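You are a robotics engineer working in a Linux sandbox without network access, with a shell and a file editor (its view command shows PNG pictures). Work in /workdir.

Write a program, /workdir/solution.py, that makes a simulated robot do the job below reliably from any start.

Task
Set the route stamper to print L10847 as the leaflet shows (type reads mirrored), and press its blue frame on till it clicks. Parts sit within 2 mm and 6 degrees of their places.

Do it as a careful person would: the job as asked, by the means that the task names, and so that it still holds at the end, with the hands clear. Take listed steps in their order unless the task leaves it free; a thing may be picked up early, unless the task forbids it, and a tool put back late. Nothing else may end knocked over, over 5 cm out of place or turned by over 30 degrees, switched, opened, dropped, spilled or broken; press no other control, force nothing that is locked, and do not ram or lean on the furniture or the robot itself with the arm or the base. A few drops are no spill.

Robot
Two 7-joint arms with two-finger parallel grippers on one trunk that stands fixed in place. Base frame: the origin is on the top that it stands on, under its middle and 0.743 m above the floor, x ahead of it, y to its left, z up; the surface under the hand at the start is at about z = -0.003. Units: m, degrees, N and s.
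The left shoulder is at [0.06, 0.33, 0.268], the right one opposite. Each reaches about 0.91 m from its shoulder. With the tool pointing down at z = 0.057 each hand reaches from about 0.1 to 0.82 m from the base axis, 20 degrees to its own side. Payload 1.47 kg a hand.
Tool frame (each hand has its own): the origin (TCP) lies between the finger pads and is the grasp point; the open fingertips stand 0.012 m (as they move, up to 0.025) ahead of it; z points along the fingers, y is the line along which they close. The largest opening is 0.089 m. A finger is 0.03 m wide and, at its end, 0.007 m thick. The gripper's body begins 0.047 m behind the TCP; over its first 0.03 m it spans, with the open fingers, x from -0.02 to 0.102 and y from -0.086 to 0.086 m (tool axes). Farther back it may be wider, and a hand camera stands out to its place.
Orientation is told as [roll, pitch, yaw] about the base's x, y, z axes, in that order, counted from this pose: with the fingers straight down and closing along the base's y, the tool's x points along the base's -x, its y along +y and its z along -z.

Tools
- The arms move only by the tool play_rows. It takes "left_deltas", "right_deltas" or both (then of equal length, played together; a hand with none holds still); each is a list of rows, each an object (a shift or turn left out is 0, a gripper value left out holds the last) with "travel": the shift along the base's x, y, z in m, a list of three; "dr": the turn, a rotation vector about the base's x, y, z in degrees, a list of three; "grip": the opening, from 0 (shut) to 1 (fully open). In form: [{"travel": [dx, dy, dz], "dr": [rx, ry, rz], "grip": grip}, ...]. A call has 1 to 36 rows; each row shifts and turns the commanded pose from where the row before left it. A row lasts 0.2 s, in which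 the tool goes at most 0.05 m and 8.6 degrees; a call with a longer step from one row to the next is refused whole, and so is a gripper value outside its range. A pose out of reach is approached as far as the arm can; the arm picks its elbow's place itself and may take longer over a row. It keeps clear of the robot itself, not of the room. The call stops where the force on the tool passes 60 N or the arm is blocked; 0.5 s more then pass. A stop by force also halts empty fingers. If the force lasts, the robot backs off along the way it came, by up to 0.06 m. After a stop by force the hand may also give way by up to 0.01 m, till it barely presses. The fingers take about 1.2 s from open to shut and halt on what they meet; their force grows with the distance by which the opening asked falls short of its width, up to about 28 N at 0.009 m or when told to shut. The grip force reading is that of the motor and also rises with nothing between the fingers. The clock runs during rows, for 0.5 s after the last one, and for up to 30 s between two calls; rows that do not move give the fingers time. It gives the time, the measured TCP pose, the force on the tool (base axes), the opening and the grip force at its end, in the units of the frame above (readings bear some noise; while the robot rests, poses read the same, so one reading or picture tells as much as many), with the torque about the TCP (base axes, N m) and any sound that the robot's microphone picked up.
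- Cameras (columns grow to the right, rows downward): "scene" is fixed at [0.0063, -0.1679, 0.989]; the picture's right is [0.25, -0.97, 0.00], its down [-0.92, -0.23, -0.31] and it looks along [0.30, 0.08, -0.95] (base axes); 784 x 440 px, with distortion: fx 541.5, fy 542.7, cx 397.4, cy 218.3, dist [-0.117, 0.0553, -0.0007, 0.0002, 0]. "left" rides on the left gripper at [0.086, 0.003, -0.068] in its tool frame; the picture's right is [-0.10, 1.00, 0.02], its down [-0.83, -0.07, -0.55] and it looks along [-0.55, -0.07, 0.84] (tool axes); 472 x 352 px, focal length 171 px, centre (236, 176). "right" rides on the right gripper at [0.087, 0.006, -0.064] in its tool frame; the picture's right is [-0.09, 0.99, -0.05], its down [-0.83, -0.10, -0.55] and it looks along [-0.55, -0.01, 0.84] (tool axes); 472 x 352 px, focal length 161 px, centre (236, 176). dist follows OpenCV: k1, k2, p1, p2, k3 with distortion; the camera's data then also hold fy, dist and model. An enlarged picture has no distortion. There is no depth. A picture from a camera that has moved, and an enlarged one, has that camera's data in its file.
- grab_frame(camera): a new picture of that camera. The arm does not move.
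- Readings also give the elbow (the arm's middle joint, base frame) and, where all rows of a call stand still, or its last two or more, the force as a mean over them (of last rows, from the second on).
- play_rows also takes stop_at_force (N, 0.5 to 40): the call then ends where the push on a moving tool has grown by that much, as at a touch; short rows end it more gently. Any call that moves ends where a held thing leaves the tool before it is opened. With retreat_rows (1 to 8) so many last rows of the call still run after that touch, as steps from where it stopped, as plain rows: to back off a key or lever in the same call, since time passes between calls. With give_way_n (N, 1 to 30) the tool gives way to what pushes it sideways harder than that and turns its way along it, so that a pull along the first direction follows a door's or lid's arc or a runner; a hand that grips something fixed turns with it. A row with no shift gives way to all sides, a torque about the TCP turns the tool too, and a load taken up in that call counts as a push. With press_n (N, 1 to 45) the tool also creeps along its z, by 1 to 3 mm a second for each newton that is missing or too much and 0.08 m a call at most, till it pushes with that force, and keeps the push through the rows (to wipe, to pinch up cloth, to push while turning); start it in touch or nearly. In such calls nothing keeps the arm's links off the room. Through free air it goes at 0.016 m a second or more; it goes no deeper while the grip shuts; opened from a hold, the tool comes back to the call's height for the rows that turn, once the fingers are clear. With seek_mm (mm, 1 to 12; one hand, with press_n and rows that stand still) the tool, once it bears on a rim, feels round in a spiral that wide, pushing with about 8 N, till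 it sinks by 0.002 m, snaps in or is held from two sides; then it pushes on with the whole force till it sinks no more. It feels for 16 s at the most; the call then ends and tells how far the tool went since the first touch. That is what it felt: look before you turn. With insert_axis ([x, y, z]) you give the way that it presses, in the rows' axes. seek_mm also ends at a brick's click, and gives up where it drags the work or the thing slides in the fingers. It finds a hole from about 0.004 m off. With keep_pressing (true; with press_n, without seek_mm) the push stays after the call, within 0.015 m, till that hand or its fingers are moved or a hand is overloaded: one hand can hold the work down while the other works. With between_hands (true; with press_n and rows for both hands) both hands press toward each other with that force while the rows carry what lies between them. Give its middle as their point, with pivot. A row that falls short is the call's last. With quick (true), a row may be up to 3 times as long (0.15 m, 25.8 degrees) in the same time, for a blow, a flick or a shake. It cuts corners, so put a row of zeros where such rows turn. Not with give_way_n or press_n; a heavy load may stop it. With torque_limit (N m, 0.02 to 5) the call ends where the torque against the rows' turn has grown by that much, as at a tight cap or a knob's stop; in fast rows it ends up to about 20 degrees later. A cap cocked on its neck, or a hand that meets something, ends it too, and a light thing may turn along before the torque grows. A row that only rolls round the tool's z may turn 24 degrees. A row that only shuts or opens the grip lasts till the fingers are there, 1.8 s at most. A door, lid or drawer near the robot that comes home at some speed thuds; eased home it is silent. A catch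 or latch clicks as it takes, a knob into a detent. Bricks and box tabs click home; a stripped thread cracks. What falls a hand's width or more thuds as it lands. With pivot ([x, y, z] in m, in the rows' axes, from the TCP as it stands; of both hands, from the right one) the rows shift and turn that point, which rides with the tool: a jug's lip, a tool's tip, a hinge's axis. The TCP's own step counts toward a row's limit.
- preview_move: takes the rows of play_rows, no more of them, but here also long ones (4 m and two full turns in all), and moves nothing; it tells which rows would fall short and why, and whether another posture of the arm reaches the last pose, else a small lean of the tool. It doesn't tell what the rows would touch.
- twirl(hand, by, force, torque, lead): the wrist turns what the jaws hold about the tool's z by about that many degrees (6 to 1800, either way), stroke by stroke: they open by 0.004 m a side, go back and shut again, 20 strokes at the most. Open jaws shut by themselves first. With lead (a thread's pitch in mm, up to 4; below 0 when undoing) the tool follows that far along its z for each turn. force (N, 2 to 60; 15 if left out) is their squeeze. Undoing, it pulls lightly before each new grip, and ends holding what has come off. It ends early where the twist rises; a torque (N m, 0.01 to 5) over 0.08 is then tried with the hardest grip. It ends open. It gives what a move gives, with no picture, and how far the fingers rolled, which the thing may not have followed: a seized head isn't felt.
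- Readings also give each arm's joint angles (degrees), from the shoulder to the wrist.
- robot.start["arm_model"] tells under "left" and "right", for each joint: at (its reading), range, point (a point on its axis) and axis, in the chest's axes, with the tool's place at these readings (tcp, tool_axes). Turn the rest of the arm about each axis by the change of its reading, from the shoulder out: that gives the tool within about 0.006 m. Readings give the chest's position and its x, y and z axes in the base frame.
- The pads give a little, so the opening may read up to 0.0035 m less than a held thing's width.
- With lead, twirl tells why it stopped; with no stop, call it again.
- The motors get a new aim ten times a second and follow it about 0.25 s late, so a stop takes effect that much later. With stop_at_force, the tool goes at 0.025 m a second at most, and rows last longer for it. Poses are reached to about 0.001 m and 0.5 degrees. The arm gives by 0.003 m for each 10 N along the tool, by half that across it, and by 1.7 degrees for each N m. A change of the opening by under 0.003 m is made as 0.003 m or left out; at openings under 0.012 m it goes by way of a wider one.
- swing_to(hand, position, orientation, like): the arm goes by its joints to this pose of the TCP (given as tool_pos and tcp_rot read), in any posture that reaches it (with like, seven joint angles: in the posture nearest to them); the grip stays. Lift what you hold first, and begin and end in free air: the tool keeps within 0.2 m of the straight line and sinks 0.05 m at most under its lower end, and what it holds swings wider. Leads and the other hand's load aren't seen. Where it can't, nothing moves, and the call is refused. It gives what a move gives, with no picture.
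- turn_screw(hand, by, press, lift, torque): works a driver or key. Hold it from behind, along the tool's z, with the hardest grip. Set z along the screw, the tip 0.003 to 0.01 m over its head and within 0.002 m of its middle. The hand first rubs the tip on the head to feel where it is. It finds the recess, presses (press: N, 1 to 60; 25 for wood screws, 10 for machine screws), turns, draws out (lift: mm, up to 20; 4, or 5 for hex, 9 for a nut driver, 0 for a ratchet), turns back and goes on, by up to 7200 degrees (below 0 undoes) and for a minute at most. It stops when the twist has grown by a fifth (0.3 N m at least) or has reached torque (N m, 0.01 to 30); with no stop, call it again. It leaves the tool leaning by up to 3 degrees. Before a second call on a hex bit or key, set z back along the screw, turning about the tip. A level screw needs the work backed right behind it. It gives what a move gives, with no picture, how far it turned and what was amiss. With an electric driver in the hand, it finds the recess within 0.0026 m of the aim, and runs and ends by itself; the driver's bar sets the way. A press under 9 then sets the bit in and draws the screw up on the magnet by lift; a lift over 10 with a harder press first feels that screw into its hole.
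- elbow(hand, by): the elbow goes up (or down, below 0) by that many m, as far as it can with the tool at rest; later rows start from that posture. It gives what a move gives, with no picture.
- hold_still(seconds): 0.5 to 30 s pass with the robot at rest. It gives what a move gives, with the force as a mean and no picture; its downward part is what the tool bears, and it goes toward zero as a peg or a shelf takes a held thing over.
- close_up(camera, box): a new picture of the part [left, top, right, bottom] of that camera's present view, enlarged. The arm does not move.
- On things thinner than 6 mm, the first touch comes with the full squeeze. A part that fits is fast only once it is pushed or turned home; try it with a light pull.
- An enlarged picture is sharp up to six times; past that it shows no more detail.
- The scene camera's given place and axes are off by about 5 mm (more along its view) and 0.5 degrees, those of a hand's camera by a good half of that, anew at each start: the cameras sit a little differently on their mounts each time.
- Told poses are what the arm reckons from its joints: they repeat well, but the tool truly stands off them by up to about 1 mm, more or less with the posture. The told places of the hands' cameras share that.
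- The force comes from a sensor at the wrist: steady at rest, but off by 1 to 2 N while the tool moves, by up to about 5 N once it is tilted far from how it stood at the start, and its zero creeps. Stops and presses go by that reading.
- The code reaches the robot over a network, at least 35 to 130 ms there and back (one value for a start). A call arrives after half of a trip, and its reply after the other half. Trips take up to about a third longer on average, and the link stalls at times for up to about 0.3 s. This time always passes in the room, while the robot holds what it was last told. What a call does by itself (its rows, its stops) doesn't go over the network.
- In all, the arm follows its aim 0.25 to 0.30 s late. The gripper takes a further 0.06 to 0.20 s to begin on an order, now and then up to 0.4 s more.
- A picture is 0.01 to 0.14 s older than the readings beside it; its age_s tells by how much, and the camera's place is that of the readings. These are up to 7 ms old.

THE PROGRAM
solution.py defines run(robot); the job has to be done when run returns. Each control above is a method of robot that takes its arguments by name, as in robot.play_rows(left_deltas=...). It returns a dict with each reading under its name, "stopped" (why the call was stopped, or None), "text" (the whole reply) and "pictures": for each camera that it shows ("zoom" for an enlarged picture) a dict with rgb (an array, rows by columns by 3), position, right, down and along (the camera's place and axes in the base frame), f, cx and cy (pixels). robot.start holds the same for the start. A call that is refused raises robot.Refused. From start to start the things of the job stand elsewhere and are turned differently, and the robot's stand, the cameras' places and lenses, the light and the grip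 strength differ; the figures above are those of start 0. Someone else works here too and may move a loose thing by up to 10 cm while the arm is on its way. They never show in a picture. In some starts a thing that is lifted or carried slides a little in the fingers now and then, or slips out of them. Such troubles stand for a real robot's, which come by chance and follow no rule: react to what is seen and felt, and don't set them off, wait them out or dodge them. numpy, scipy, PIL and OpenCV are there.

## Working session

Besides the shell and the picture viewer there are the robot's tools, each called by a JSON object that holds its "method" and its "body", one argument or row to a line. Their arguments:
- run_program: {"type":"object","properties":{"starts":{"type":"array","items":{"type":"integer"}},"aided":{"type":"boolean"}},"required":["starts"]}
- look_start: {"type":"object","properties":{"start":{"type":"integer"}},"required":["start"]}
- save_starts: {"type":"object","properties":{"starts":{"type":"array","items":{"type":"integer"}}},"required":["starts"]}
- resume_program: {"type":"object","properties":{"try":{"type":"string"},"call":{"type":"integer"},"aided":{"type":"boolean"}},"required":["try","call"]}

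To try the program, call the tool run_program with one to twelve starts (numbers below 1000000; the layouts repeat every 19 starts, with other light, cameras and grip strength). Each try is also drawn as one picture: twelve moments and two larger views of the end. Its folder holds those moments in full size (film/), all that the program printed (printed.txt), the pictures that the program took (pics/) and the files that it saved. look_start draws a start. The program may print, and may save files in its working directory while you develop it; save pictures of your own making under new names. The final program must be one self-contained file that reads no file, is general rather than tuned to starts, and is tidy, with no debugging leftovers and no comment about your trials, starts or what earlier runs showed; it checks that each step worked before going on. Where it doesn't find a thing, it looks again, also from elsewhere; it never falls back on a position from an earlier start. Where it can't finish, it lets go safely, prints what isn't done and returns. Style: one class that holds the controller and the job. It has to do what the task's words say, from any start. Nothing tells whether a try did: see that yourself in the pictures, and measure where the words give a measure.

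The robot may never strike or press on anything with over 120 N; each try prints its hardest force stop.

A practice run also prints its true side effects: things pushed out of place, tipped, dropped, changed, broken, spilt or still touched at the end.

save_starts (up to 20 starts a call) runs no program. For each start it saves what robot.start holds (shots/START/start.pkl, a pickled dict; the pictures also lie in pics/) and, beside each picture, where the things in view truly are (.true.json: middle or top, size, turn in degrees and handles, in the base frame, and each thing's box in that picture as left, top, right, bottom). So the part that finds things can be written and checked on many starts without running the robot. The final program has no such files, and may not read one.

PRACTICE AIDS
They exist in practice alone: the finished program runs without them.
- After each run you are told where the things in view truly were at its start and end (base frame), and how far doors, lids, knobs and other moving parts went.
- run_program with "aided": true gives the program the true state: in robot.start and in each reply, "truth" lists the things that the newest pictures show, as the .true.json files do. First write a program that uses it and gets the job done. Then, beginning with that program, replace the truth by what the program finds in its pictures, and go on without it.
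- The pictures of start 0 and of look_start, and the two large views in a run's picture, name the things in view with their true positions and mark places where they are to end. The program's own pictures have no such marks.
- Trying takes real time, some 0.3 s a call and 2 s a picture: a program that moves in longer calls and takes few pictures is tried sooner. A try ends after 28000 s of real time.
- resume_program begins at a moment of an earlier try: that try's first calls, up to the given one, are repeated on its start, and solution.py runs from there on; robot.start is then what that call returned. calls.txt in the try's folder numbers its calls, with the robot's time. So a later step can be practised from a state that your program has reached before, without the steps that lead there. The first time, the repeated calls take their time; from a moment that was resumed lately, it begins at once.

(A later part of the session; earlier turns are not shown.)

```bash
# ---------------------------------------------------------------- pictures

def project(view, points):
    """Pixels of points given in the camera's axes."""
    return points[..., :2] / np.maximum(points[..., 2:], 1e-3) * view.f + view.centre


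def pixels_of(view, points):
    return project(view, apply(inv(view.pose), points))


def rays_of(view, pixels):
    flat = (np.atleast_2d(pixels) - view.centre) / view.f
    return unit(np.c_[flat, np.ones(len(flat))]) @ view.pose[:3, :3].T


def point_at_height(view, pixel, z):
    ray = rays_of(view, pixel)[0]
    return view.pose[:3, 3] + ray * (z - view.pose[2, 3]) / min(ray[2], -1e-3)


def pixels_per_mm(view, point):
    return view.f / max(apply(inv(view.pose), point)[2], 20.0)


def in_picture(view, pixels, margin=3):
    return ((pixels > margin) & (pixels < view.size - 1 - margin)).all(-1)


def in_sight(view, points, screens=(), margin=3):
    """Which points lie in the picture, hidden neither by the hand nor by a (shape, pose) screen."""
    seen = in_picture(view, pixels_of(view, points), margin)
    for shape, T in [view.hand, *screens]:
        seen[seen] = ~hidden_by(shape, T, points[seen], view.pose[:3, 3])
    return seen


def sample(image, pixels):
    pixels = np.float32(pixels.clip(-1e4, 1e4))
    return cv2.remap(image, pixels[..., 0], pixels[..., 1], cv2.INTER_LINEAR,
                     borderMode=cv2.BORDER_REPLICATE)


def ramp(value, low, high):
    return np.clip((value - low) / (high - low), 0, 1)


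def shade(rgb, tone):
    return np.log(rgb + 4) @ np.float32(tone)


def blueness(rgb):
    return ramp(shade(rgb, BLUE), 0.2, 0.5)


def darkness(rgb):
    """The pictures are scaled so that the table reads about 100."""
    return ramp(rgb.mean(-1), 75, 50) * (1 - blueness(rgb))


MAP_CELL = 3.0
MAP_GRID = np.stack(np.meshgrid(np.arange(-60, 720, MAP_CELL), np.arange(-640, 580, MAP_CELL)), -1)


def top_view(view, z):
    """The picture laid onto the level z, and which cells of that map it shows."""
    points = np.dstack([MAP_GRID, np.full(MAP_GRID.shape[:2], z)])
    seen = in_sight(view, points.reshape(-1, 3)).reshape(points.shape[:2])
    return sample(view.image, pixels_of(view, points)), seen


def match_outline(views, feature, z, rings, yaws):
    """Poses on the level z where the outline is filled by the feature, the best ones first."""
    maps = [top_view(view, z) for view in views]
    evidence = np.float32(sum((feature(rgb) - 0.3) * seen for rgb, seen in maps)
                          / np.maximum(sum(seen.astype(int) for _, seen in maps), 1))
    half = int(norm(np.vstack(rings), axis=1).max() / MAP_CELL) + 10
    scores = []
    for yaw in yaws:
        inside = np.zeros((2 * half + 1,) * 2, np.float32)
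        cv2.fillPoly(inside, [np.int32(np.round(ring @ turn(z=yaw)[:2, :2].T / MAP_CELL + half))
                              for ring in rings], 1)
        around = cv2.dilate(inside, cv2.getStructuringElement(cv2.MORPH_ELLIPSE, (15, 15))) - inside
        scores.append(cv2.filter2D(evidence, -1, inside / inside.sum() - around / around.sum(),
                                   borderType=cv2.BORDER_CONSTANT))
    best, which, found = np.max(scores, 0), np.argmax(scores, 0), []
    while len(found) < 3 and best.max() > 0.2:
        cell = np.unravel_index(best.argmax(), best.shape)
        found.append(shift(*MAP_GRID[cell], z) @ turn(z=yaws[which[cell]]))
        best[norm(MAP_GRID - MAP_GRID[cell], axis=2) < 70] = 0
    return found


# ---------------------------------------------------------------- fitting edges

def visible_edges(view, shape, T, screens):
    """The shape's edge points that the view shows, with their outward pixel normals and tones."""
    point, along, face_a, face_b, tone, bevel = np.split(shape.samples, [3, 6, 9, 12, 15], axis=1)
    sight = unit(apply(inv(T), view.pose[:3, 3]) - point)
    facing_a, facing_b = dot(sight, face_a), dot(sight, face_b)
    outline = facing_a * facing_b < 0
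    keep = outline | (~tone.any(1) & (np.minimum(facing_a, facing_b) > 0.15))
    keep[keep] = in_sight(view, apply(T, point[keep]), [(shape, T), *screens])
    corner = face_a + face_b
    out = unit(np.cross(along, sight))
    out *= np.sign(dot(out, corner))[:, None]
    point = (point + bevel * (np.where(outline[:, None], out, unit(corner)) - corner))[keep]
    pixel, ahead, beside = (pixels_of(view, apply(T, point + 0.1 * step))
                            for step in (0, along[keep], out[keep]))
    normal = unit(ahead - pixel)[:, ::-1] * (1, -1)
    return point, pixel, normal * np.sign(dot(normal, beside - pixel))[:, None], tone[keep]


def find_edges(view, pixel, normal, tone, reach):
    """Along each normal: the offset of the likeliest edge within reach, and how sure it is."""
    stride = max(0.5, reach / 25)
    steps = np.arange(-np.ceil(reach / stride) - 4, np.ceil(reach / stride) + 5) * stride
    line = pixel[:, None] + steps[:, None] * normal[:, None]
    tangent = (normal[:, ::-1] * (1, -1))[:, None]
    profile = np.mean([sample(view.image, line + k * tangent) for k in (-3, -1.5, 0, 1.5, 3)], 0)
    slope = norm(profile[:, 4:-2] - profile[:, 2:-4], axis=2)
    before, here, after = slope[:, :-2], slope[:, 1:-1], slope[:, 2:]
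    contrast = dot(np.log(profile[:, :-8] + 4) - np.log(profile[:, 8:] + 4), tone[:, None])
    strength = here * ((here >= before) & (here >= after))
    strength *= np.where(tone.any(1)[:, None], ramp(contrast, 0.05, 0.3), 1)
    best = np.arange(len(pixel)), np.argmax(strength * np.exp(-(steps[4:-4] / reach) ** 2), 1)
    bend = np.minimum(before[best] - 2 * here[best] + after[best], -1e-6)
    offset = steps[4:-4][best[1]] + stride * np.clip((before[best] - after[best]) / (2 * bend), -1, 1)
    return offset, ramp(strength[best], view.noise, 3 * view.noise)


def fit(sightings, spread, reaches):
    """Finds the parameters x (about 0 +- spread) that lay the shapes' edges onto the pictures'.

    A sighting is (view, shape, place, screens), where place(x) is the shape's pose as that view
    sees it. Edges are sought within each of the reaches (mm) in turn. Gives x and the shares of
    the coloured edges and of all edges that are matched.
    """
    spread = np.array(spread, float)
    x = np.zeros(len(spread))
    for reach in reaches:
        rows = []
        for view, shape, place, screens in sightings:
            T = place(x)
            point, pixel, normal, tone = visible_edges(view, shape, T, screens)
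            if len(point) < 8:
                continue
            density = pixels_per_mm(view, apply(T, point.mean(0)))
            offset, sure = find_edges(view, pixel, normal, tone, max(2.0, reach * density))
            slopes = [dot(pixels_of(view, apply(place(x + step), point)) - pixel, normal) / 1e-3
                      for step in 1e-3 * np.eye(len(x))]
            tolerance = max(0.7, 0.4 * reach * density)
            rows.append(np.c_[offset / tolerance, sure, tone.any(1), np.transpose(slopes) / tolerance])
        if not rows:
            return x, 0.0, 0.0
        rows = np.vstack(rows)
        offset, sure, coloured, slopes = rows[:, 0], rows[:, 1], rows[:, 2], rows[:, 3:]
        step = np.zeros(len(x))
        for softness in (9, 4, 2, 1, 1, 1):
            weight = sure * (1 + coloured) / (1 + (offset - slopes @ step) ** 2 / softness) ** 2
            step = np.linalg.solve(slopes.T @ (slopes * weight[:, None]) + np.diag(spread ** -2),
                                   slopes.T @ (weight * offset) - x / spread ** 2)
        x = x + step
    matched = ramp(sure, 0, 0.3) * ramp(np.abs(offset - slopes @ step), 1.5, 0.5)
    return x, matched @ coloured / max(coloured.sum(), 15), matched.mean()


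def fit_pose(views, shape, guess, spread, reaches, screens=()):
    """Refines a pose. The spread is that of shifts and turns along the shape's own axes."""
    def place(x):
        return guess @ shift(*(shape.middle + x[:3])) @ turn(*x[3:]) @ shift(*-shape.middle)

    x, coloured, matched = fit([(view, shape, place, screens) for view in views], spread, reaches)
    return Record(pose=place(x), coloured=coloured, matched=matched,
                  good=coloured > 0.7 and matched > 0.5)


# ---------------------------------------------------------------- reading the type

RADII = np.linspace(0.1, 2.0, 14)
ANGLES = np.arange(72) * 5.0
POLAR = RADII[:, None, None] * np.c_[np.cos(np.radians(ANGLES)), np.sin(np.radians(ANGLES))]


def red_blobs(view):
    """The patches of a picture that have the colour of the type."""
    red = shade(cv2.GaussianBlur(view.image, (0, 0), 0.6), RED)
    count, labels, stats, centres = cv2.connectedComponentsWithStats(np.uint8(red > 0.33))
    blobs = []
    for i in range(1, count):
        left, top, width, height, area = stats[i]
        if area >= 8 and red[labels == i].max() > 0.45:
            corners = np.array([(left, top), (left + width, top + height)])
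            blobs.append(Record(mask=labels == i, centre=centres[i], area=area,
                                whole=in_picture(view, corners, 1).all()))
    return blobs


def silhouette(part, to_pixels, size):
    mask = np.zeros(size[::-1], np.uint8)
    for z in np.linspace(part.z0, part.z1, 6):
        cv2.fillPoly(mask, [np.int32(16 * to_pixels(np.c_[ring, np.full(len(ring), z)]).clip(-1e4, 1e4))
                            for ring in part.rings], 1, shift=4)
    return mask > 0


def signature(mask, points, to_pixels):
    """A patch's middle, its radius, and the spectrum of its rings round that middle."""
    middle = points.mean(0)
    radius = np.sqrt(points.var(0).sum())
    soft = cv2.GaussianBlur(np.float32(mask), (0, 0), 0.05 * np.sqrt(mask.sum()))
    rings = sample(soft, to_pixels(middle + radius * POLAR)) * np.sqrt(RADII)[:, None]
    return middle, radius, np.fft.rfft(rings / norm(rings))


def facing(direction):
    """Axes whose z is the direction."""
    x = unit(np.cross((0.01, 1, 0), direction))
    return np.c_[x, np.cross(direction, x), direction]


def glyph_gallery(shapes):
    """How each glyph looks from all round."""
    rows = []
    for name, slant in product(GLYPHS, range(0, 73, 12)):
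        count = max(1, round(26 * np.sin(np.radians(slant))))
        for azimuth in np.arange(count) * 360 / count:
            axes = facing(-(turn(z=azimuth) @ turn(y=slant))[:3, 2]).T
            part = shapes[name].parts[0]
            mask = silhouette(part, lambda p: (p - part.z1 * UP) @ axes[:2].T * 5 + 80, (160, 160))
            middle, radius, spectrum = signature(mask, np.argwhere(mask)[:, ::-1], lambda p: p)
            centre = part.z1 * UP + (middle - 80) / 5 @ axes[:2]
            rows.append((name, axes, centre, radius / 5, spectrum))
    return Record(**dict(zip(("name", "axes", "centre", "radius", "spectrum"), map(np.array, zip(*rows)))))


def guess_blocks(view, blob, gallery, table):
    """The likeliest (name, pose) of the block whose glyph the blob is."""
    eye, axes = view.pose[:3, 3], facing(rays_of(view, blob.centre)[0])
    rays = rays_of(view, np.argwhere(blob.mask)[:, ::-1]) @ axes
    middle, radius, spectrum = signature(blob.mask, rays[:, :2] / rays[:, 2:],
                                         lambda p: pixels_of(view, eye + p @ axes[:, :2].T + axes[:, 2]))
    score = np.fft.irfft((spectrum * gallery.spectrum.conj()).sum(1))
    places = eye + (gallery.radius / radius)[:, None] * (axes @ np.r_[middle, 1])
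    score -= 0.1 * ramp(np.abs(places[:, 2] - table - 35), 35 + 0.05 * (eye[2] - table), 130)[:, None]
    rolls = np.array([axes @ turn(z=angle)[:3, :3] for angle in ANGLES])
    stance = np.digitize(gallery.axes[:, :, 2] @ rolls[:, 2].T, np.cos(np.radians([9, 22, 38, 75])))
    score -= np.array([0, 0.008, 0.015, 0.03, 0.015])[stance]
    guesses = []
    for name, kind in product(GLYPHS, range(5)):
        own = np.where((gallery.name == name)[:, None] & (stance == kind), score, 0)
        i, k = np.unravel_index(own.argmax(), own.shape)
        if own[i, k] > max(0.8, score.max() - 0.04):
            T = pose(rolls[k] @ gallery.axes[i], places[i])
            guesses.append((own[i, k], name, (T if kind else levelled(T)) @ shift(*-gallery.centre[i])))
    return [guess[1:] for guess in sorted(guesses, key=lambda guess: -guess[0])[:6]]


def overlap(view, shape, T, blob):
    mask = silhouette(shape.parts[0], lambda p: pixels_of(view, apply(T, p)), view.size)
    return (mask & blob.mask).sum() / (mask | blob.mask).sum()


E
cat > src/c_arm.py <<'E'
# ---------------------------------------------------------------- the arms' kinematics

def make_arm(model, chest):
    axes = unit(np.array(model["axis"], float))
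    return Record(at=np.radians(model["at"]), limits=np.radians(model["range"]), axes=axes,
                  points=1000 * (np.array(model["point"]) + chest), sense=np.sign(axes[0, 2]),
                  tool=pose(np.transpose(model["tool_axes"]), 1000 * (np.array(model["tcp"]) + chest)))


def forward(arm, joints):
    """For rows of joint angles (radians): the tool's poses, and each joint's point and axis."""
    T = np.tile(np.eye(4), (len(joints), 1, 1))
    points, axes = [], []
    for point, axis, angle in zip(arm.points, arm.axes, (joints - arm.at).T):
        points.append(T[:, :3, :3] @ point + T[:, :3, 3])
        axes.append(T[:, :3, :3] @ axis)
        T[:, :3, :3] = T[:, :3, :3] @ Rotation.from_rotvec(angle[:, None] * axis).as_matrix()
        T[:, :3, 3] = points[-1] - T[:, :3, :3] @ point
    return T @ arm.tool, np.stack(points, 1), np.stack(axes, 1)


def inverse(arm, goal, seeds):
    """Joint angles for the goal from each seed, its third joint kept, and their room to the limits."""
    joints = np.array(seeds, float)
    for _ in range(25):
        T, points, axes = forward(arm, joints)
        twist = Rotation.from_matrix(goal[:3, :3] @ T[:, :3, :3].transpose(0, 2, 1)).as_rotvec()
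        error = np.c_[goal[:3, 3] - T[:, :3, 3], 300 * twist]
        slopes = np.concatenate([np.cross(axes, T[:, None, :3, 3] - points), 300 * axes], 2)
        slopes[:, 2] = 0
        damped = slopes.transpose(0, 2, 1) @ slopes + 10 * np.eye(6)
        step = (slopes @ np.linalg.solve(damped, error[..., None]))[..., 0]
        joints += step / np.maximum(1, np.abs(step).max(1, keepdims=True) / 0.4)
    joints = (joints + 3.1) % (2 * np.pi) - 3.1
    room = np.minimum(joints - arm.limits[:, 0], arm.limits[:, 1] - joints).min(1)
    return joints, np.where(norm(error, axis=1) < 0.5, room, -1)


def postures(arm, goal, above=None):
    """(cost, joint angles), cheapest first, for the goal or for a pose above it that leads there."""
    azimuth = arm.sense * np.radians(heading(apply(goal, (0, 0, -250)) - arm.points[0]))
    seeds = np.array([(azimuth - swivel, 0.1, swivel, 2.2, roll, bend, 0)
                      for swivel in np.radians([0, 20, -20, 45, -45, 75, -75])
                      for roll, bend in ((0, 0.8), (3, -0.8), (1.5, 0.5), (-1.5, 0.5))])
    axes = forward(arm, seeds)[0][:, :3, :3]
    seeds[:, 6] = arm.sense * np.arctan2(axes[:, :, 1] @ goal[:3, 0], axes[:, :, 0] @ goal[:3, 0])
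    joints, room = inverse(arm, goal, seeds)
    if above is not None:
        joints, room_above = inverse(arm, above, joints)
        room = np.minimum(room, room_above)
    points = forward(arm, joints)[1]
    elbow, wrist = points[:, 3], points[:, 5]
    outward = np.maximum(np.abs(elbow[:, 1]), np.abs(wrist[:, 1])) - max(abs(goal[1, 3]), 350)
    cost = (0.7 * np.abs(joints[:, 2]) + 0.4 * np.abs(joints[:, 4]) + 8 * (0.3 - room).clip(0)
            + 0.1 * np.abs(joints[:, 6]) + outward.clip(0) / 30)
    fine = (room > 0.04) & (elbow[:, 2] > 250) & (wrist[:, 2] > 140)
    return [(cost[i], joints[i]) for i in np.unique(cost.round(2), return_index=True)[1] if fine[i]]


E
cat > src/d_job.py <<'E'
# ---------------------------------------------------------------- the controller and the job

OPEN = 89.0          # the largest opening
CARRY_HEIGHT = 68.0  # over the table: a load at this height passes over all parts
SWING_HEIGHT = 150.0
LEVEL = (5, 5, 1, 0.3, 0.3, 3)  # spread of a part that stands on the table
LOOSE = (6, 6, 6, 8, 8, 8)      # spread of a part that may lean
COARSE, FINE = (6, 4, 3, 2, 1.2, 0.7, 0.5), (2, 1.2, 0.7, 0.5, 0.5)


class StamperJob:
    """A step that can't be done raises RuntimeError."""

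    def __init__(self, robot):
        self.robot = robot
        self.state = dict(robot.start)
        self.arms = {hand: make_arm(self.state["arm_model"][hand], self.state["chest position"])
                     for hand in HANDS}
        self.homes = {hand: self.tool(hand) for hand in HANDS}
        self.cameras = {}
        for hand in HANDS:
            picture = robot.grab_frame(camera=hand)["pictures"][hand]
            mount = inv(self.tool(hand)) @ self.camera_pose(picture)
            self.cameras[hand] = Record(told=mount, mount=mount, gain=self.gain(picture),
                                        fingers=[], studied=False)
        self.table = 0.0
        self.set_scale(1.0)
        self.leaflet = None
        self.leaflet_shape = make_shape([box(-215, 215, 0, 100, 0, 300)])
        self.things = {}   # name -> pose, of all parts that are not in a hand
        self.unread = []   # places of red patches that could not be read
        self.bare = []     # places on the table that were seen to be empty
        self.load = None   # the hand, name and pose in tool axes of what is held
        self.done = []

    def set_scale(self, scale):
        self.scale = scale
        self.shapes = part_shapes(scale)
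        self.gallery = glyph_gallery(self.shapes)

    # ------------------------------------------------------------ moving

    def call(self, control, **arguments):
        reply = getattr(self.robot, control)(**arguments)
        self.state.update(reply)
        return reply

    def tool(self, hand):
        axes = Rotation.from_euler("xyz", self.state[hand + "_tcp_rot"], degrees=True).as_matrix()
        return pose(axes, 1000 * np.array(self.state[hand + "_tool_pos"])) @ TOOL_DOWN

    def joints(self, hand):
        return np.radians(self.state[hand + "_joint angles"])

    def opening(self, hand):
        return 1000 * self.state[hand + "_gripper_width"]

    def rows(self, hand, path, stride):
        rows, here = [], self.tool(hand)
        for goal in path:
            travel, twist = goal[:3, 3] - here[:3, 3], turn_between(here, goal)
            count = int(max(norm(travel) / stride, norm(twist) / 8)) + 1
            rows += [{"travel": (travel / count / 1000).tolist(), "dr": (twist / count).tolist()}] * count
            here = goal
        return rows

    def move(self, hand, *path, stride=25.0, touch=None, rest=2):
        """Goes straight through the poses. Tells whether it got there unstopped."""
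        rows = self.rows(hand, path, stride) + [{"travel": [0, 0, 0]}] * rest
        options = {"stop_at_force": touch} if touch else {}
        for i in range(0, len(rows), 36):
            if self.call("play_rows", **{hand + "_deltas": rows[i:i + 36]}, **options)["stopped"]:
                return False
        return self.is_at(hand, path[-1])

    def is_at(self, hand, goal, distance=4.0, angle=2.5):
        here = self.tool(hand)
        return norm(here[:3, 3] - goal[:3, 3]) < distance and norm(turn_between(here, goal)) < angle

    def grip(self, hand, opening):
        rows = [{"grip": float(np.clip(opening / OPEN, 0, 1))}] + [{"travel": [0, 0, 0]}] * 3
        self.call("play_rows", **{hand + "_deltas": rows})

    @staticmethod
    def backed_off(tool, distance):
        """The tool raised in the plane of its pads."""
        return shift(*distance * unit(UP - tool[2, 1] * tool[:3, 1])) @ tool

    def clearance(self, tool, opening, ignore=()):
        """The hand's least distance from the parts, the leaflet, the table and the robot's columns."""
        hand = hand_shape(round(opening))
        wire = apply(tool, hand.wire)
        tips = hand.wire[:, 2] > tip_reach(opening) - 30
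        gaps = [wire[tips, 2].min() - self.table + 5, wire[~tips, 2].min() - self.table - 10,
                norm(wire[:, :2], axis=1).min() - 55]
        gaps += [norm(wire[:, :2] - arm.points[0, :2], axis=1).min() - 62 for arm in self.arms.values()]
        if self.leaflet is not None:
            sheet = self.leaflet @ turn(x=-24)
            gaps += [distance_to(self.leaflet_shape, sheet, wire) / 2 - 2,
                     distance_to(hand, tool, apply(sheet, self.leaflet_shape.wire)) / 2 - 2]
        for shape, T in self.screens(*ignore):
            if distance_to(hand, tool, apply(T, [shape.middle])) < shape.radius + 15:
                gaps += [distance_to(shape, T, wire), distance_to(hand, tool, apply(T, shape.wire))]
        return min(gaps)

    def raised(self, tool, height):
        return shift(z=max(0.0, self.table + height - tool[2, 3])) @ tool

    def swing(self, hand, goal, then=None):
        """Goes to the goal through free air, in a posture that also reaches the pose `then`."""
        arm, opening = self.arms[hand], self.opening(hand)
        for height in SWING_HEIGHT + np.array([0, 70, 160, 230]):
            start, end = self.raised(self.tool(hand), height), self.raised(goal, height)
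            first = inverse(arm, start, [self.joints(hand)])[0][0]
            options = postures(arm, goal if then is None else then, end)
            for _, last in sorted(options, key=lambda o: o[0] + 0.1 * norm(o[1] - first))[:4]:
                way = forward(arm, np.linspace(first, last, 16))[0]
                if min(self.clearance(T, opening) for T in way[1:]) < 8:
                    continue
                if not self.is_at(hand, start):
                    self.move(hand, start, rest=0)
                angles = Rotation.from_matrix((end @ TOOL_DOWN)[:3, :3]).as_euler("xyz", degrees=True)
                try:
                    self.call("swing_to", hand=hand, position=(end[:3, 3] / 1000).tolist(),
                              orientation=angles.tolist(), like=np.degrees(last).tolist())
                except self.robot.Refused:
                    continue
                if self.is_at(hand, end) and self.move(hand, goal):
                    return True
        return False

    def glide(self, hand, goal):
        """Goes straight to the goal, turning the way round that the wrist allows."""
        arm, here = self.arms[hand], self.tool(hand)
        flat = [levelled(T @ TOOL_DOWN) for T in (here, goal)]
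        leans = [turn_between(np.eye(4), inv(F) @ T @ TOOL_DOWN) for F, T in zip(flat, (here, goal))]
        sweep = wrapped(heading(goal[:3, 3] - arm.points[0]) - heading(here[:3, 3] - arm.points[0]))
        centring = sweep + arm.sense * np.degrees(self.joints(hand)[6])
        yaw = centring + wrapped(turn_between(*flat)[2] - centring)
        travel = goal[:3, 3] - here[:3, 3]
        count = int(max(norm(travel) / 24, np.hypot(yaw, norm(leans[1] - leans[0])) / 7.5)) + 1
        path = [shift(*u * travel) @ flat[0] @ turn(z=u * yaw) @ turn(*(1 - u) * leans[0] + u * leans[1])
                @ TOOL_DOWN for u in np.arange(1, count + 1) / count]
        if min(self.clearance(T, self.opening(hand)) for T in path) < 1:
            return False
        return self.move(hand, *path)

    def go(self, hand, goal, then=None):
        """Brings the hand to a pose in free air, with the other hand out of the way."""
        self.park(HANDS[hand == "left"])
        if self.is_at(hand, goal, 60, 20) and self.move(hand, goal):
            return True
        if self.load and self.glide(hand, goal):
            return True
        return self.swing(hand, goal, then) or self.swing_round(hand, goal, then)

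    def swing_round(self, hand, goal, then=None):
        """Swings by way of a pose in which the wrist is at the middle of its range."""
        shoulder = self.arms[hand].points[0]
        between = np.r_[330, shoulder[1] / 2, 320]
        return (self.swing(hand, tool_pose(between, heading(shoulder - between)))
                and self.swing(hand, goal, then))

    def park(self, hand):
        place = np.array([330, max(250, self.homes[hand][1, 3]) if hand == "left" else -400, 330])
        if norm(self.tool(hand)[:3, 3] - place) > 20:
            goal = tool_pose(place, 90 if hand == "left" else -90)
            if not (self.swing(hand, goal) or self.swing_round(hand, goal)):
                raise RuntimeError(f"the {hand} arm can't get out of the way")

    # ------------------------------------------------------------ looking

    @staticmethod
    def camera_pose(picture):
        axes = Rotation.from_matrix(np.c_[picture["right"], picture["down"], picture["along"]])
        return pose(axes.as_matrix(), 1000 * np.array(picture["position"]))

    @staticmethod
    def gain(picture):
        """Factors that make the table, which fills most of a whole picture, a grey of 100."""
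        rgb = cv2.blur(np.float32(picture["rgb"]), (5, 5)).reshape(-1, 3) + 1
        rgb = rgb[rgb.sum(1) > np.percentile(rgb.sum(1), 40)]
        hue = np.log(rgb / rgb.mean(1, keepdims=True))
        off = norm(hue - np.median(hue, 0), axis=1)
        return 100 / np.median(rgb[off <= np.median(off)], 0)

    def look(self, hand, box=None):
        """A view of the hand's camera, whole or enlarged."""
        if box is None:
            picture = self.call("grab_frame", camera=hand)["pictures"][hand]
        else:
            picture = self.call("close_up", camera=hand, box=[int(b) for b in box])["pictures"]["zoom"]
        camera = self.cameras[hand]
        tool = self.camera_pose(picture) @ inv(camera.told)
        image = cv2.GaussianBlur(np.float32(picture["rgb"]) * camera.gain, (0, 0), 0.7)
        return Record(image=image, size=np.array(image.shape[1::-1]), f=picture["f"],
                      centre=np.array([picture["cx"], picture["cy"]]) - 0.5,
                      noise=max(0.6, 0.9 * np.median(norm(np.diff(image, axis=1), axis=2))),
                      tool=tool, pose=tool @ camera.mount,
                      hand=(hand_shape(round(self.opening(hand)), False), tool))

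    def viewfinder(self, hand):
        """The geometry of the camera's whole view, without a picture."""
        picture, tool = self.cameras[hand].picture, self.tool(hand)
        return Record(size=np.array(picture["rgb"].shape[1::-1]), f=picture["f"],
                      centre=np.array([picture["cx"], picture["cy"]]) - 0.5,
                      pose=tool @ self.cameras[hand].mount,
                      hand=(hand_shape(round(self.opening(hand)), False), tool))

    def look_at(self, hand, points, margin):
        """An enlarged view that holds the points with a margin (mm) round them."""
        finder, points = self.viewfinder(hand), np.atleast_2d(points)
        pixels = pixels_of(finder, points).clip(0, finder.size)
        extent = np.ptp(pixels, axis=0) + 2 * margin * pixels_per_mm(finder, points.mean(0))
        half = finder.size * np.clip((extent / finder.size).max(), 1 / 6, 1) / 2
        middle = np.clip((pixels.min(0) + pixels.max(0)) / 2, half, finder.size - half)
        return self.look(hand, np.round(np.r_[middle - half, middle + half]))

    def look_at_part(self, hand, name, T, margin=6):
        return self.look_at(hand, apply(T, self.shapes[name].wire), margin)

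    def screens(self, *ignore):
        return [(self.shapes[name], T) for name, T in self.things.items() if name not in ignore]

    def fit_part(self, views, name, guess, spread=LOOSE, reaches=FINE):
        screens = self.screens(name)
        if self.load and self.load.name != name:
            screens.append((self.shapes[self.load.name], self.tool(self.load.hand) @ self.load.pose))
        return fit_pose(views, self.shapes[name], guess, spread, reaches, screens)

    def aimed(self, hand, point, yaw, slant, distance):
        """The tool pose whose camera sees the point from that distance, slanting off the vertical."""
        tool = tool_pose((0, 0, 0), yaw, np.clip(20 - slant, -35, 0))
        eye = point + apply(turn(z=yaw) @ turn(y=-slant), distance * UP)
        return shift(*eye - (tool @ self.cameras[hand].mount)[:3, 3]) @ tool

    def visit(self, hand, tool):
        return self.clearance(tool, self.opening(hand)) > 10 and self.go(hand, tool)

    # ------------------------------------------------------------ calibrating

    def remounted(self, hand, view, x):
        """Takes true places to where the view would put them, if the mount is off its data by x."""
        return view.pose @ inv(view.tool @ nudged(self.cameras[hand].told, x))

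    def calibrate(self, hand):
        """Finds where the camera truly sits, from how it sees the open fingertips."""
        camera, finger = self.cameras[hand], finger_shape()
        sightings = []
        for T in finger_poses(self.opening(hand)):
            view = self.look_at(hand, apply(self.tool(hand) @ T, finger.wire), 8)
            view.hand = (finger, shift(z=-1000))
            sightings.append((view, finger,
                              lambda x, v=view, T=T: self.remounted(hand, v, x) @ v.tool @ T, ()))
        x, matched, _ = fit(sightings, (4, 4, 4, 0.1, 0.1, 0.1), (9, 7, 5, 3, 2, 1, 0.5, 0.3, 0.3))
        if matched > 0.75:
            camera.mount, camera.fingers = nudged(camera.told, x), sightings

    def study_body(self, hand):
        """Views the body from several sides: gives its pose and size and the camera's exact mount."""
        camera, shape, views = self.cameras[hand], self.shapes["body"], []
        known = any(other.studied for other in self.cameras.values())
        inward = heading(self.arms[hand].points[0] - self.things["body"][:3, 3])
        side = self.arms[hand].sense
        for yaw, distance in ((110, 300), (110, 160), (20, 160), (-110, 160), (150, 160), (-60, 180)):
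            body = self.things["body"]
            if len(views) < 3 and self.visit(hand, self.aimed(hand, body[:3, 3], inward + side * yaw,
                                                               18, distance)):
                if not camera.fingers:
                    self.calibrate(hand)
                views.append(self.look_at_part(hand, "body", body, 14))
        if len(views) < 2 or not camera.fingers:
            raise RuntimeError("the body can't be viewed from near")
        start = np.r_[camera.mount[:3, 3] - camera.told[:3, 3], turn_between(camera.told, camera.mount)]

        def place(x):
            return nudged(body, np.r_[x[6:9], 0, 0, x[9]]) @ pose(np.eye(3) * (1 + x[10] / 100))

        sightings = [(view, shape, lambda x, v=view: self.remounted(hand, v, start + x[:6]) @ place(x),
                      self.screens("body")) for view in views]
        x = fit(sightings, [0.01] * 6 + [9, 9, 9, 4, 0.1 if known else 5], (9, 7) + COARSE)[0]
        body, grown = nudged(body, np.r_[x[6:9], 0, 0, x[9]]), 1 + x[10] / 100
        body = body @ pose(np.eye(3) * grown)
        sightings += [(view, finger, lambda x, at=at: at(start + x[:6]), ())
                      for view, finger, at, _ in camera.fingers]
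        x, coloured, matched = fit(sightings, [1, 1, 1, 0.4, 0.4, 0.4, 2, 2, 2, 1, 0.1 if known else 1], FINE)
        if coloured < 0.6 or matched < 0.5:
            return False
        camera.mount, camera.studied = nudged(camera.told, start + x[:6]), True
        self.set_scale(self.scale * grown * (1 + x[10] / 100))
        self.things["body"] = pose(unit(place(x)[:3, :3]), place(x)[:3, 3])
        self.table = self.things["body"][2, 3] - self.scale * BODY_HEIGHT
        return True

    # ------------------------------------------------------------ finding

    def on_table(self, point):
        """Whether a place lies before the robot and not behind the leaflet's foot."""
        if self.leaflet is not None:
            x, y, _ = apply(inv(self.leaflet), point)
            if abs(x) < 260 and y > 12:
                return False
        return -50 < point[0] < 650 and abs(point[1]) < 600

    def spot_leaflet(self, views):
        rings = [rectangle(length, depth, x, y) for x, y, length, depth in LEAFLET_MARKS]
        found = match_outline(views, blueness, self.table + LEAFLET_MARK_HEIGHT, rings, range(-140, -39, 2))
        if found:
            self.leaflet = found[0] @ shift(z=-LEAFLET_MARK_HEIGHT)

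    def spot_body(self, hand, view):
        studied = any(camera.studied for camera in self.cameras.values())
        for guess in match_outline([view], darkness, self.table + 0.8 * self.scale * BODY_HEIGHT,
                                   self.shapes["body"].parts[0].rings, range(-180, 0, 4)):
            if not self.on_table(guess[:3, 3]):
                continue
            guess = guess @ shift(z=0.2 * self.scale * BODY_HEIGHT)
            near = self.look_at_part(hand, "body", guess, 20)
            found = fit_pose([near], self.shapes["body"], guess, (15, 15, 2 if studied else 25, 0.01, 0.01, 5),
                             (10, 8) + COARSE)
            if found.coloured > 0.6 and found.matched > (0.35 if self.done else 0.5):
                return found.pose
        return None

    def spot_frame(self, hand, view):
        shape = self.shapes["frame"]
        for height in (18, 50):
            for guess in match_outline([view], blueness, self.table + height, shape.parts[0].rings[:2],
                                       range(-180, 0, 4)):
                if self.on_table(guess[:3, 3]):
                    guess = guess @ shift(*-shape.middle)
                    near = self.look_at_part(hand, "frame", guess, 20)
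                    found = fit_pose([near], shape, guess, (15, 15, 25, 8, 8, 6), (10, 8) + COARSE)
                    if found.good:
                        return found.pose
        return None

    def read_block(self, view, blob):
        """The block whose glyph the blob is, as a fit with a name, or None."""
        best = None
        for name, guess in guess_blocks(view, blob, self.gallery, self.table):
            shape = self.shapes[name]
            found = fit_pose([view], shape, guess, (12, 12, 12, 7, 7, 7), (2, 1.5) + FINE[1:])
            found.name, found.overlap = name, overlap(view, shape, found.pose, blob)
            found.score = found.overlap + 0.5 * found.coloured + found.matched
            if found.good and found.overlap > 0.7 and (best is None or found.score > best.score):
                best = found
        return best

    def glyph_point(self, T):
        return apply(T, self.scale * TYPE_TOP * UP)

    def new_patches(self, view):
        """Forgets the blocks that the view shows to be gone. Gives the red patches of unknown ones."""
        blobs = red_blobs(view)
        known = []
        for name in [name for name in self.things if name in GLYPHS]:
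            T = self.things[name]
            point = self.glyph_point(T)
            density, pixel = pixels_per_mm(view, point), pixels_of(view, point)
            own = [blob for blob in blobs if norm(blob.centre - pixel) < 9 * density]
            known += map(id, own)
            plain = (T[:3, 2] @ unit(view.pose[:3, 3] - point) > 0.5 and density > 0.7
                     and in_sight(view, apply(T, self.shapes[name].wire[:1] * (0, 0, 0) + [self.scale * TYPE_TOP * UP]),
                                  self.screens(name), 12 * density).all())
            if plain and not own:
                del self.things[name]
        patches = []
        for blob in blobs:
            blob.point = point_at_height(view, blob.centre, self.table + 30)
            area = blob.area / pixels_per_mm(view, blob.point) ** 2
            if id(blob) not in known and 12 < area < 500 and self.on_table(blob.point):
                patches.append(blob)
        return patches

    def spot_blocks(self, hand, views):
        """Brings the blocks up to date with the views, reading new ones in enlarged pictures."""
        places = [blob.point for view in views for blob in self.new_patches(view)]
        while places:
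            place = places.pop(0)
            near = self.look_at(hand, place, 30)
            for blob in self.new_patches(near):
                if not (blob.whole and (norm(blob.point - place) < 15 or in_picture(
                        near, blob.centre, 25 * pixels_per_mm(near, blob.point)))):
                    continue
                places = [other for other in places if norm(other - blob.point) > 10]
                found = self.read_block(near, blob)
                if found:
                    self.things[found.name] = found.pose
                else:
                    self.unread.append(blob.point)

    def spot_bare_table(self, view):
        rgb, seen = top_view(view, self.table)
        grey = (np.abs(shade(rgb, BLUE)) < 0.15) & (rgb.mean(-1) > 60) & seen
        room = cv2.distanceTransform(np.uint8(grey), cv2.DIST_L2, 5) * MAP_CELL
        self.bare += list(MAP_GRID[::10, ::10][room[::10, ::10] > 40])

    def scan(self, hand):
        """Looks for all parts from where the hand is."""
        view = self.look(hand)
        self.spot_bare_table(view)
        for name, spot in (("body", self.spot_body), ("frame", self.spot_frame)):
            if name not in self.things:
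                T = spot(hand, view)
                if T is not None:
                    self.things[name] = T
        return view

    def tiles(self, hand):
        size = self.viewfinder(hand).size
        return [self.look(hand, np.r_[corner * size, (np.add(corner, 0.54)) * size].round())
                for corner in product((0, 0.46), repeat=2)]

E
sed -i 's/fingers=\[\], studied=False)/picture=picture, fingers=[], studied=False)/' src/d_job.py
cat > dev/dbg.py <<'E'

import pickle, time, traceback
class Rec:
    def __init__(s,r): s._r=r; s.log=[]; s.start=r.start; s.Refused=r.Refused
    def __getattr__(s,n):
        f=getattr(s._r,n)
        def g(**k):
            try: o=f(**k)
            except s.Refused as e:
                s.log.append((n,k,str(e))); LOG('REFUSED',n,str(e)[:200]); raise
            s.log.append((n,k,o))
            if n in('play_rows','swing_to'):
                h=k.get('hand') or ('left' if 'left_deltas' in k else 'right')
                extra=[l for l in o['text'].split('\n') if not l.startswith(('left','right','chest','clock'))]
                LOG(f'  [{len(s.log)}]',n,h,o['clock'],o[h+'_tool_pos'],o[h+'_tcp_rot'],[round(a) for a in o[h+'_joint angles']],'F',o[h+'_ft_force'],'w',o[h+'_gripper_width'],o['stopped'] or '',extra or '')
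            return o
        return g
LOGF=[]
def LOG(*a): LOGF.append(' '.join(str(x) for x in a))
def PT(T): return None if T is None else f'({T[0,3]:.1f},{T[1,3]:.1f},{T[2,3]:.1f}) yaw {heading(T[:3,0]):.1f} tilt {tilt(T):.1f}'
def FMT(o):
    if isinstance(o,np.ndarray): return PT(o) if o.shape==(4,4) else (str(o.round(2).tolist()) if o.size<13 else '..')
    if isinstance(o,Record): return '{'+' '.join(k+':'+FMT(v) for k,v in vars(o).items() if k in('pose','name','coloured','matched','overlap','hand','goal','hold','cost','final','width') and 'image' not in vars(o))+'}'
    if isinstance(o,(float,np.floating)): return f'{o:.2f}'
    if isinstance(o,(list,tuple)): return '['+','.join(FMT(x) for x in o[:8])+']'
    return str(o)
def trace(*names):
    for n in names:
        if not hasattr(StamperJob,n): continue
        def mk(n,f):
            def g(self,*a,**k):
                o=f(self,*a,**k); LOG(n,*[x for x in a if isinstance(x,str)],'->',FMT(o)); return o
            return g
        setattr(StamperJob,n,mk(n,getattr(StamperJob,n)))
_fit=fit
def fit(sightings,spread,reaches):
    o=_fit(sightings,spread,reaches)
    if len(spread)>6 or spread[3]==0.1 and len(sightings)==2: LOG('    fit',FMT(o))
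    return o
def wrap(main):
    def run(robot):
        r=Rec(robot)
        try: main(r)
        except Exception: LOG(traceback.format_exc()); print(traceback.format_exc()[-600:])
        pickle.dump((r.start,r.log),open('rec.pkl','wb')); open('log.txt','w').write('\n'.join(LOGF)+'\n')
    return run
E
cat > dev/t_survey.py <<'E'
trace('spot_body','spot_frame','read_block','study_body','calibrate','go')
def main(robot):
    j=StamperJob(robot)
    vs=[j.look(h) for h in HANDS]; j.spot_leaflet(vs); LOG('leaflet',PT(j.leaflet))
    j.go('right',tool_pose((320,-150,300),0,5)); j.calibrate('right'); vs.append(j.scan('right')); j.spot_leaflet(vs); LOG('leaflet',PT(j.leaflet))
    j.study_body('right'); LOG('scale',j.scale*172,'table',j.table,PT(j.things['body'])); j.spot_leaflet(vs); LOG('leaflet',PT(j.leaflet))
    j.study_body('left'); LOG('scale',j.scale*172,'table',j.table,PT(j.things['body']))
    j.go('left',tool_pose((320,150,290),20,10)); j.scan('left'); j.spot_blocks('left',j.tiles('left'))
    for n,T in j.things.items(): LOG('THING',n,PT(T@shift(*j.shapes[n].middle)))
    LOG('unread',FMT(j.unread))
run=wrap(main)
E
cat src/[a-d]_*.py dev/dbg.py dev/t_survey.py > solution.py; python3 -c "import solution"
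```

```text
(no output)
```

{"method": "run_program", "body": {
  "starts": [5],
  "aided": true
}}

```text
start 5: the program ran to its end; ended at 46 s after 56 calls; force stops 0; side effects: none; picture: runs/005_start5/film.png
truly, at the start (base frame, m): route stamper body middle [0.288, -0.064, 0.014], turned -80.0 degrees; figure four type block middle [0.261, 0.236, 0.015], turned 163.0 degrees; figure zero type block middle [0.214, 0.104, 0.015], turned -110.0 degrees; figure seven type block middle [0.385, 0.082, 0.007], turned -69.0 degrees; figure one type block middle [0.346, 0.252, 0.015], turned -111.0 degrees; letter l type block middle [0.407, 0.285, 0.012], turned -139.0 degrees; figure eight type block middle [0.23, 0.053, 0.001], turned 54.0 degrees; blue locking frame middle [0.338, -0.284, 0.011], turned -112.0 degrees; route stamper leaflet middle [0.592, -0.051, 0.124], turned -82.0 degrees; figure three type block middle [0.387, 0.185, 0.015], turned -81.0 degrees; frame rest middle [0.344, -0.268, -0.001], turned -99.0 degrees; figure six type block middle [0.319, 0.122, 0.015], turned -84.0 degrees; type board middle [0.311, 0.173, -0.004], turned -81.0 degrees; letter h type block middle [0.236, 0.161, 0.015], turned -81.0 degrees
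truly, at the end (base frame, m): route stamper body middle [0.288, -0.064, 0.014], turned -80.0 degrees; figure four type block middle [0.261, 0.236, 0.015], turned 163.0 degrees; figure zero type block middle [0.214, 0.104, 0.015], turned -110.0 degrees; figure seven type block middle [0.385, 0.082, 0.007], turned -69.0 degrees; figure one type block middle [0.346, 0.252, 0.015], turned -111.0 degrees; letter l type block middle [0.407, 0.285, 0.012], turned -139.0 degrees; figure eight type block middle [0.23, 0.053, 0.001], turned 54.0 degrees; blue locking frame middle [0.338, -0.284, 0.011], turned -112.0 degrees; figure six type block middle [0.319, 0.122, 0.015], turned -84.0 degrees; figure three type block middle [0.387, 0.185, 0.015], turned -81.0 degrees; letter h type block middle [0.236, 0.161, 0.015], turned -81.0 degrees; type board middle [0.311, 0.173, -0.004], turned -81.0 degrees; frame rest middle [0.344, -0.268, -0.001], turned -99.0 degrees; route stamper leaflet middle [0.592, -0.051, 0.124], turned -82.0 degrees
```

```bash
cd /workdir; R=$(ls -d runs/* | tail -1); cut -c1-200 $R/log.txt; ls -la $R/rec.pkl
```

```text
leaflet (498.0,-64.0,0.0) yaw -84.0 tilt 0.0
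  [5] swing_to left 3.6 [0.3298, 0.261, 0.3297] [0.1, 0.2, 90.0] [-15, -43, 20, 134, 13, 87, -91] F [0.3, 0.2, 0.3] w 0.0888  
  [6] play_rows left 4.9 [0.3299, 0.2609, 0.3299] [-0.1, -0.3, 89.9] [-15, -43, 20, 134, 13, 87, -91] F [0.0, 0.0, 0.2] w 0.0888  
  [7] swing_to right 6.5 [0.3195, -0.1502, 0.2996] [0.2, 4.9, -0.1] [10, -30, 18, 131, 11, 83, -157] F [-0.1, 0.3, -0.2] w 0.0888  
  [8] play_rows right 7.7 [0.3202, -0.1492, 0.2999] [-0.3, 5.1, -0.1] [10, -30, 18, 130, 11, 83, -156] F [0.0, 0.2, -0.3] w 0.0888  
go right -> True
    fit [[-0.11, -0.75, -0.18, -0.09, -0.09, 0.08],0.87,0.87]
calibrate right -> None
spot_body right -> (288.9,-63.2,22.4) yaw -79.9 tilt 0.0
spot_frame right -> (340.3,-287.8,-0.8) yaw -112.2 tilt 0.5
leaflet (492.0,-64.0,0.0) yaw -84.0 tilt 0.0
  [14] swing_to right 11.2 [0.2876, -0.0571, 0.2424] [-0.1, 0.1, -20.8] [28, -24, 19, 137, 8, 67, -116] F [-0.1, 0.1, -0.2] w 0.0888  
  [15] play_rows right 12.5 [0.2889, -0.0573, 0.2426] [0.0, 0.1, -20.3] [28, -24, 19, 137, 8, 66, -117] F [0.0, 0.0, 0.0] w 0.0888  
go right -> True
  [17] swing_to right 13.8 [0.3287, -0.072, 0.1497] [-0.2, 0.0, -20.7] [43, -12, 1, 144, 0, 49, -116] F [-0.2, 0.5, 0.1] w 0.0888  
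  [18] play_rows right 15.3 [0.3288, -0.0723, 0.1098] [0.0, 0.1, -20.7] [43, -8, 1, 147, 0, 41, -116] F [0.0, 0.1, -0.2] w 0.0888  
go right -> True
  [20] play_rows right 16.4 [0.3287, -0.0725, 0.1503] [0.1, 0.0, -20.7] [43, -12, 1, 144, 0, 48, -116] F [0.2, 0.1, -0.1] w 0.0888  
  [21] swing_to right 18.9 [0.2802, -0.1028, 0.1497] [-0.2, -0.1, -110.7] [27, -25, 18, 154, 10, 51, -32] F [0.1, 0.0, 0.0] w 0.0888  
  [22] play_rows right 20.4 [0.2791, -0.1032, 0.1102] [0.3, -0.1, -110.6] [27, -20, 20, 157, 10, 42, -31] F [0.1, 0.0, -0.2] w 0.0888  
go right -> True
    fit [[-0.0, 0.01, 0.0, -0.06, -0.01, -0.02, -0.96, -1.26, 6.1, 0.02, -1.78],0.69,0.75]
    fit [[0.01, -0.13, 0.01, -0.13, 0.0, 0.02, 0.01, 0.11, -0.05, -0.05, -0.03],0.73,0.77]
study_body right -> True
scale 168.8881696009814 table -8.578834408452995 (288.0,-64.4,28.4) yaw -79.9 tilt 0.0
leaflet (501.0,-61.0,-8.6) yaw -84.0 tilt 0.0
  [24] play_rows right 22.8 [0.2799, -0.1031, 0.1415] [0.3, 0.0, -110.6] [28, -25, 19, 155, 10, 49, -31] F [-0.1, -0.1, 0.0] w 0.0888  
  [25] swing_to right 25.2 [0.3299, -0.4002, 0.3301] [0.2, 0.1, -90.0] [-15, -40, 0, 134, 0, 85, -105] F [-0.1, 0.0, -0.1] w 0.0888  
  [26] play_rows right 26.4 [0.3302, -0.3999, 0.33] [-0.3, 0.2, -90.0] [-15, -39, 0, 134, 0, 86, -105] F [-0.1, 0.2, -0.2] w 0.0888  
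  [27] swing_to left 28.8 [0.2813, -0.0663, 0.2438] [0.2, 0.0, 10.1] [60, -3, 0, 118, 0, 66, -109] F [-0.2, -0.2, 0.3] w 0.0888  
  [28] play_rows left 30.0 [0.2814, -0.0655, 0.2436] [-0.3, 0.3, 9.7] [60, -4, 0, 119, 0, 65, -110] F [0.2, 0.1, 0.3] w 0.0888  
go left -> True
    fit [[-2.15, -0.06, 8.85, -0.07, -0.06, 0.13],0.75,0.75]
calibrate left -> None
  [32] swing_to left 31.6 [0.3236, -0.0581, 0.1405] [0.1, 0.1, 10.2] [57, 6, -1, 125, 0, 49, -114] F [-0.1, -0.3, 0.2] w 0.0888  
  [33] play_rows left 33.0 [0.3238, -0.0584, 0.1113] [0.1, 0.0, 9.7] [56, 9, -1, 126, 0, 44, -115] F [-0.2, -0.4, 0.4] w 0.0888  
go left -> True
    fit [[-2.19, -0.0, 8.76, -0.05, 0.0, 0.14],0.80,0.80]
calibrate left -> None
  [37] play_rows left 34.4 [0.3239, -0.0586, 0.1412] [0.1, 0.0, 9.7] [56, 6, 0, 125, 0, 49, -114] F [-0.2, -0.2, 0.1] w 0.0888  
  [38] swing_to left 37.1 [0.282, -0.0308, 0.1411] [-0.2, 0.1, 99.9] [57, -2, 1, 134, 0, 47, -22] F [0.0, -0.2, 0.3] w 0.0888  
  [39] play_rows left 38.3 [0.2826, -0.0306, 0.1193] [0.3, -0.1, 100.3] [57, 1, 1, 136, 0, 44, -22] F [-0.1, -0.2, 0.5] w 0.0888  
go left -> True
    fit [[-0.01, -0.01, -0.0, 0.03, -0.0, 0.01, 0.9, 0.55, 0.1, 0.07, 0.18],0.67,0.74]
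    fit [[-0.18, -0.26, -0.02, 0.02, 0.01, -0.16, 0.07, 0.04, 0.04, 0.17, -0.02],0.72,0.77]
study_body left -> True
scale 169.14249096844244 table -8.494453050799219 (289.0,-63.8,28.6) yaw -79.7 tilt 0.0
  [41] play_rows left 40.1 [0.2825, -0.0303, 0.142] [0.2, 0.0, 100.3] [57, -2, 1, 134, 0, 48, -22] F [-0.2, -0.1, 0.4] w 0.0888  
  [42] swing_to left 43.3 [0.3203, 0.1501, 0.2898] [-0.2, 9.9, 19.9] [6, -28, 18, 131, 15, 84, -141] F [0.0, -0.3, 0.2] w 0.0888  
  [43] play_rows left 44.5 [0.3205, 0.15, 0.2896] [0.1, 10.3, 20.0] [6, -28, 18, 130, 15, 84, -141] F [0.1, -0.4, 0.3] w 0.0888  
go left -> True
read_block -> None
read_block -> {pose:(236.0,161.5,-1.2) yaw 99.2 tilt 0.1 coloured:0.87 matched:0.81 name:H overlap:0.86}
read_block -> {pose:(322.1,122.5,-1.6) yaw -84.1 tilt 4.1 coloured:0.87 matched:0.84 name:6 overlap:0.90}
read_block -> {pose:(385.9,83.1,-8.2) yaw -68.2 tilt 0.9 coloured:0.97 matched:0.77 name:7 overlap:0.78}
read_block -> {pose:(387.6,185.4,-0.4) yaw -80.9 tilt 0.3 coloured:0.83 matched:0.86 name:3 overlap:0.81}
read_block -> {pose:(260.4,237.0,-2.7) yaw 164.3 tilt 2.4 coloured:0.94 matched:0.71 name:4 overlap:0.86}
read_block -> {pose:(347.6,253.4,-3.7) yaw -111.5 tilt 1.7 coloured:0.97 matched:0.70 name:1 overlap:0.82}
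read_block -> {pose:(408.0,281.6,-2.6) yaw -138.8 tilt 17.5 coloured:0.84 matched:0.87 name:L overlap:0.78}
THING body (289.0,-63.8,10.0) yaw -79.7 tilt 0.0
THING frame (340.3,-287.8,3.5) yaw -112.2 tilt 0.5
THING H (236.0,161.5,13.7) yaw 99.2 tilt 0.1
THING 6 (321.0,122.4,13.3) yaw -84.1 tilt 4.1
THING 7 (386.1,82.9,6.7) yaw -68.2 tilt 0.9
THING 3 (387.6,185.4,14.5) yaw -80.9 tilt 0.3
THING 4 (261.0,236.8,12.3) yaw 164.3 tilt 2.4
THING 1 (347.2,253.6,11.2) yaw -111.5 tilt 1.7
THING L (407.3,286.0,11.6) yaw -138.8 tilt 17.5
unread [[213.9, 103.49, 21.51]]
-rw-r--r-- 1 agent agent 18172596 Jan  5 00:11 runs/005_start5/rec.pkl
```

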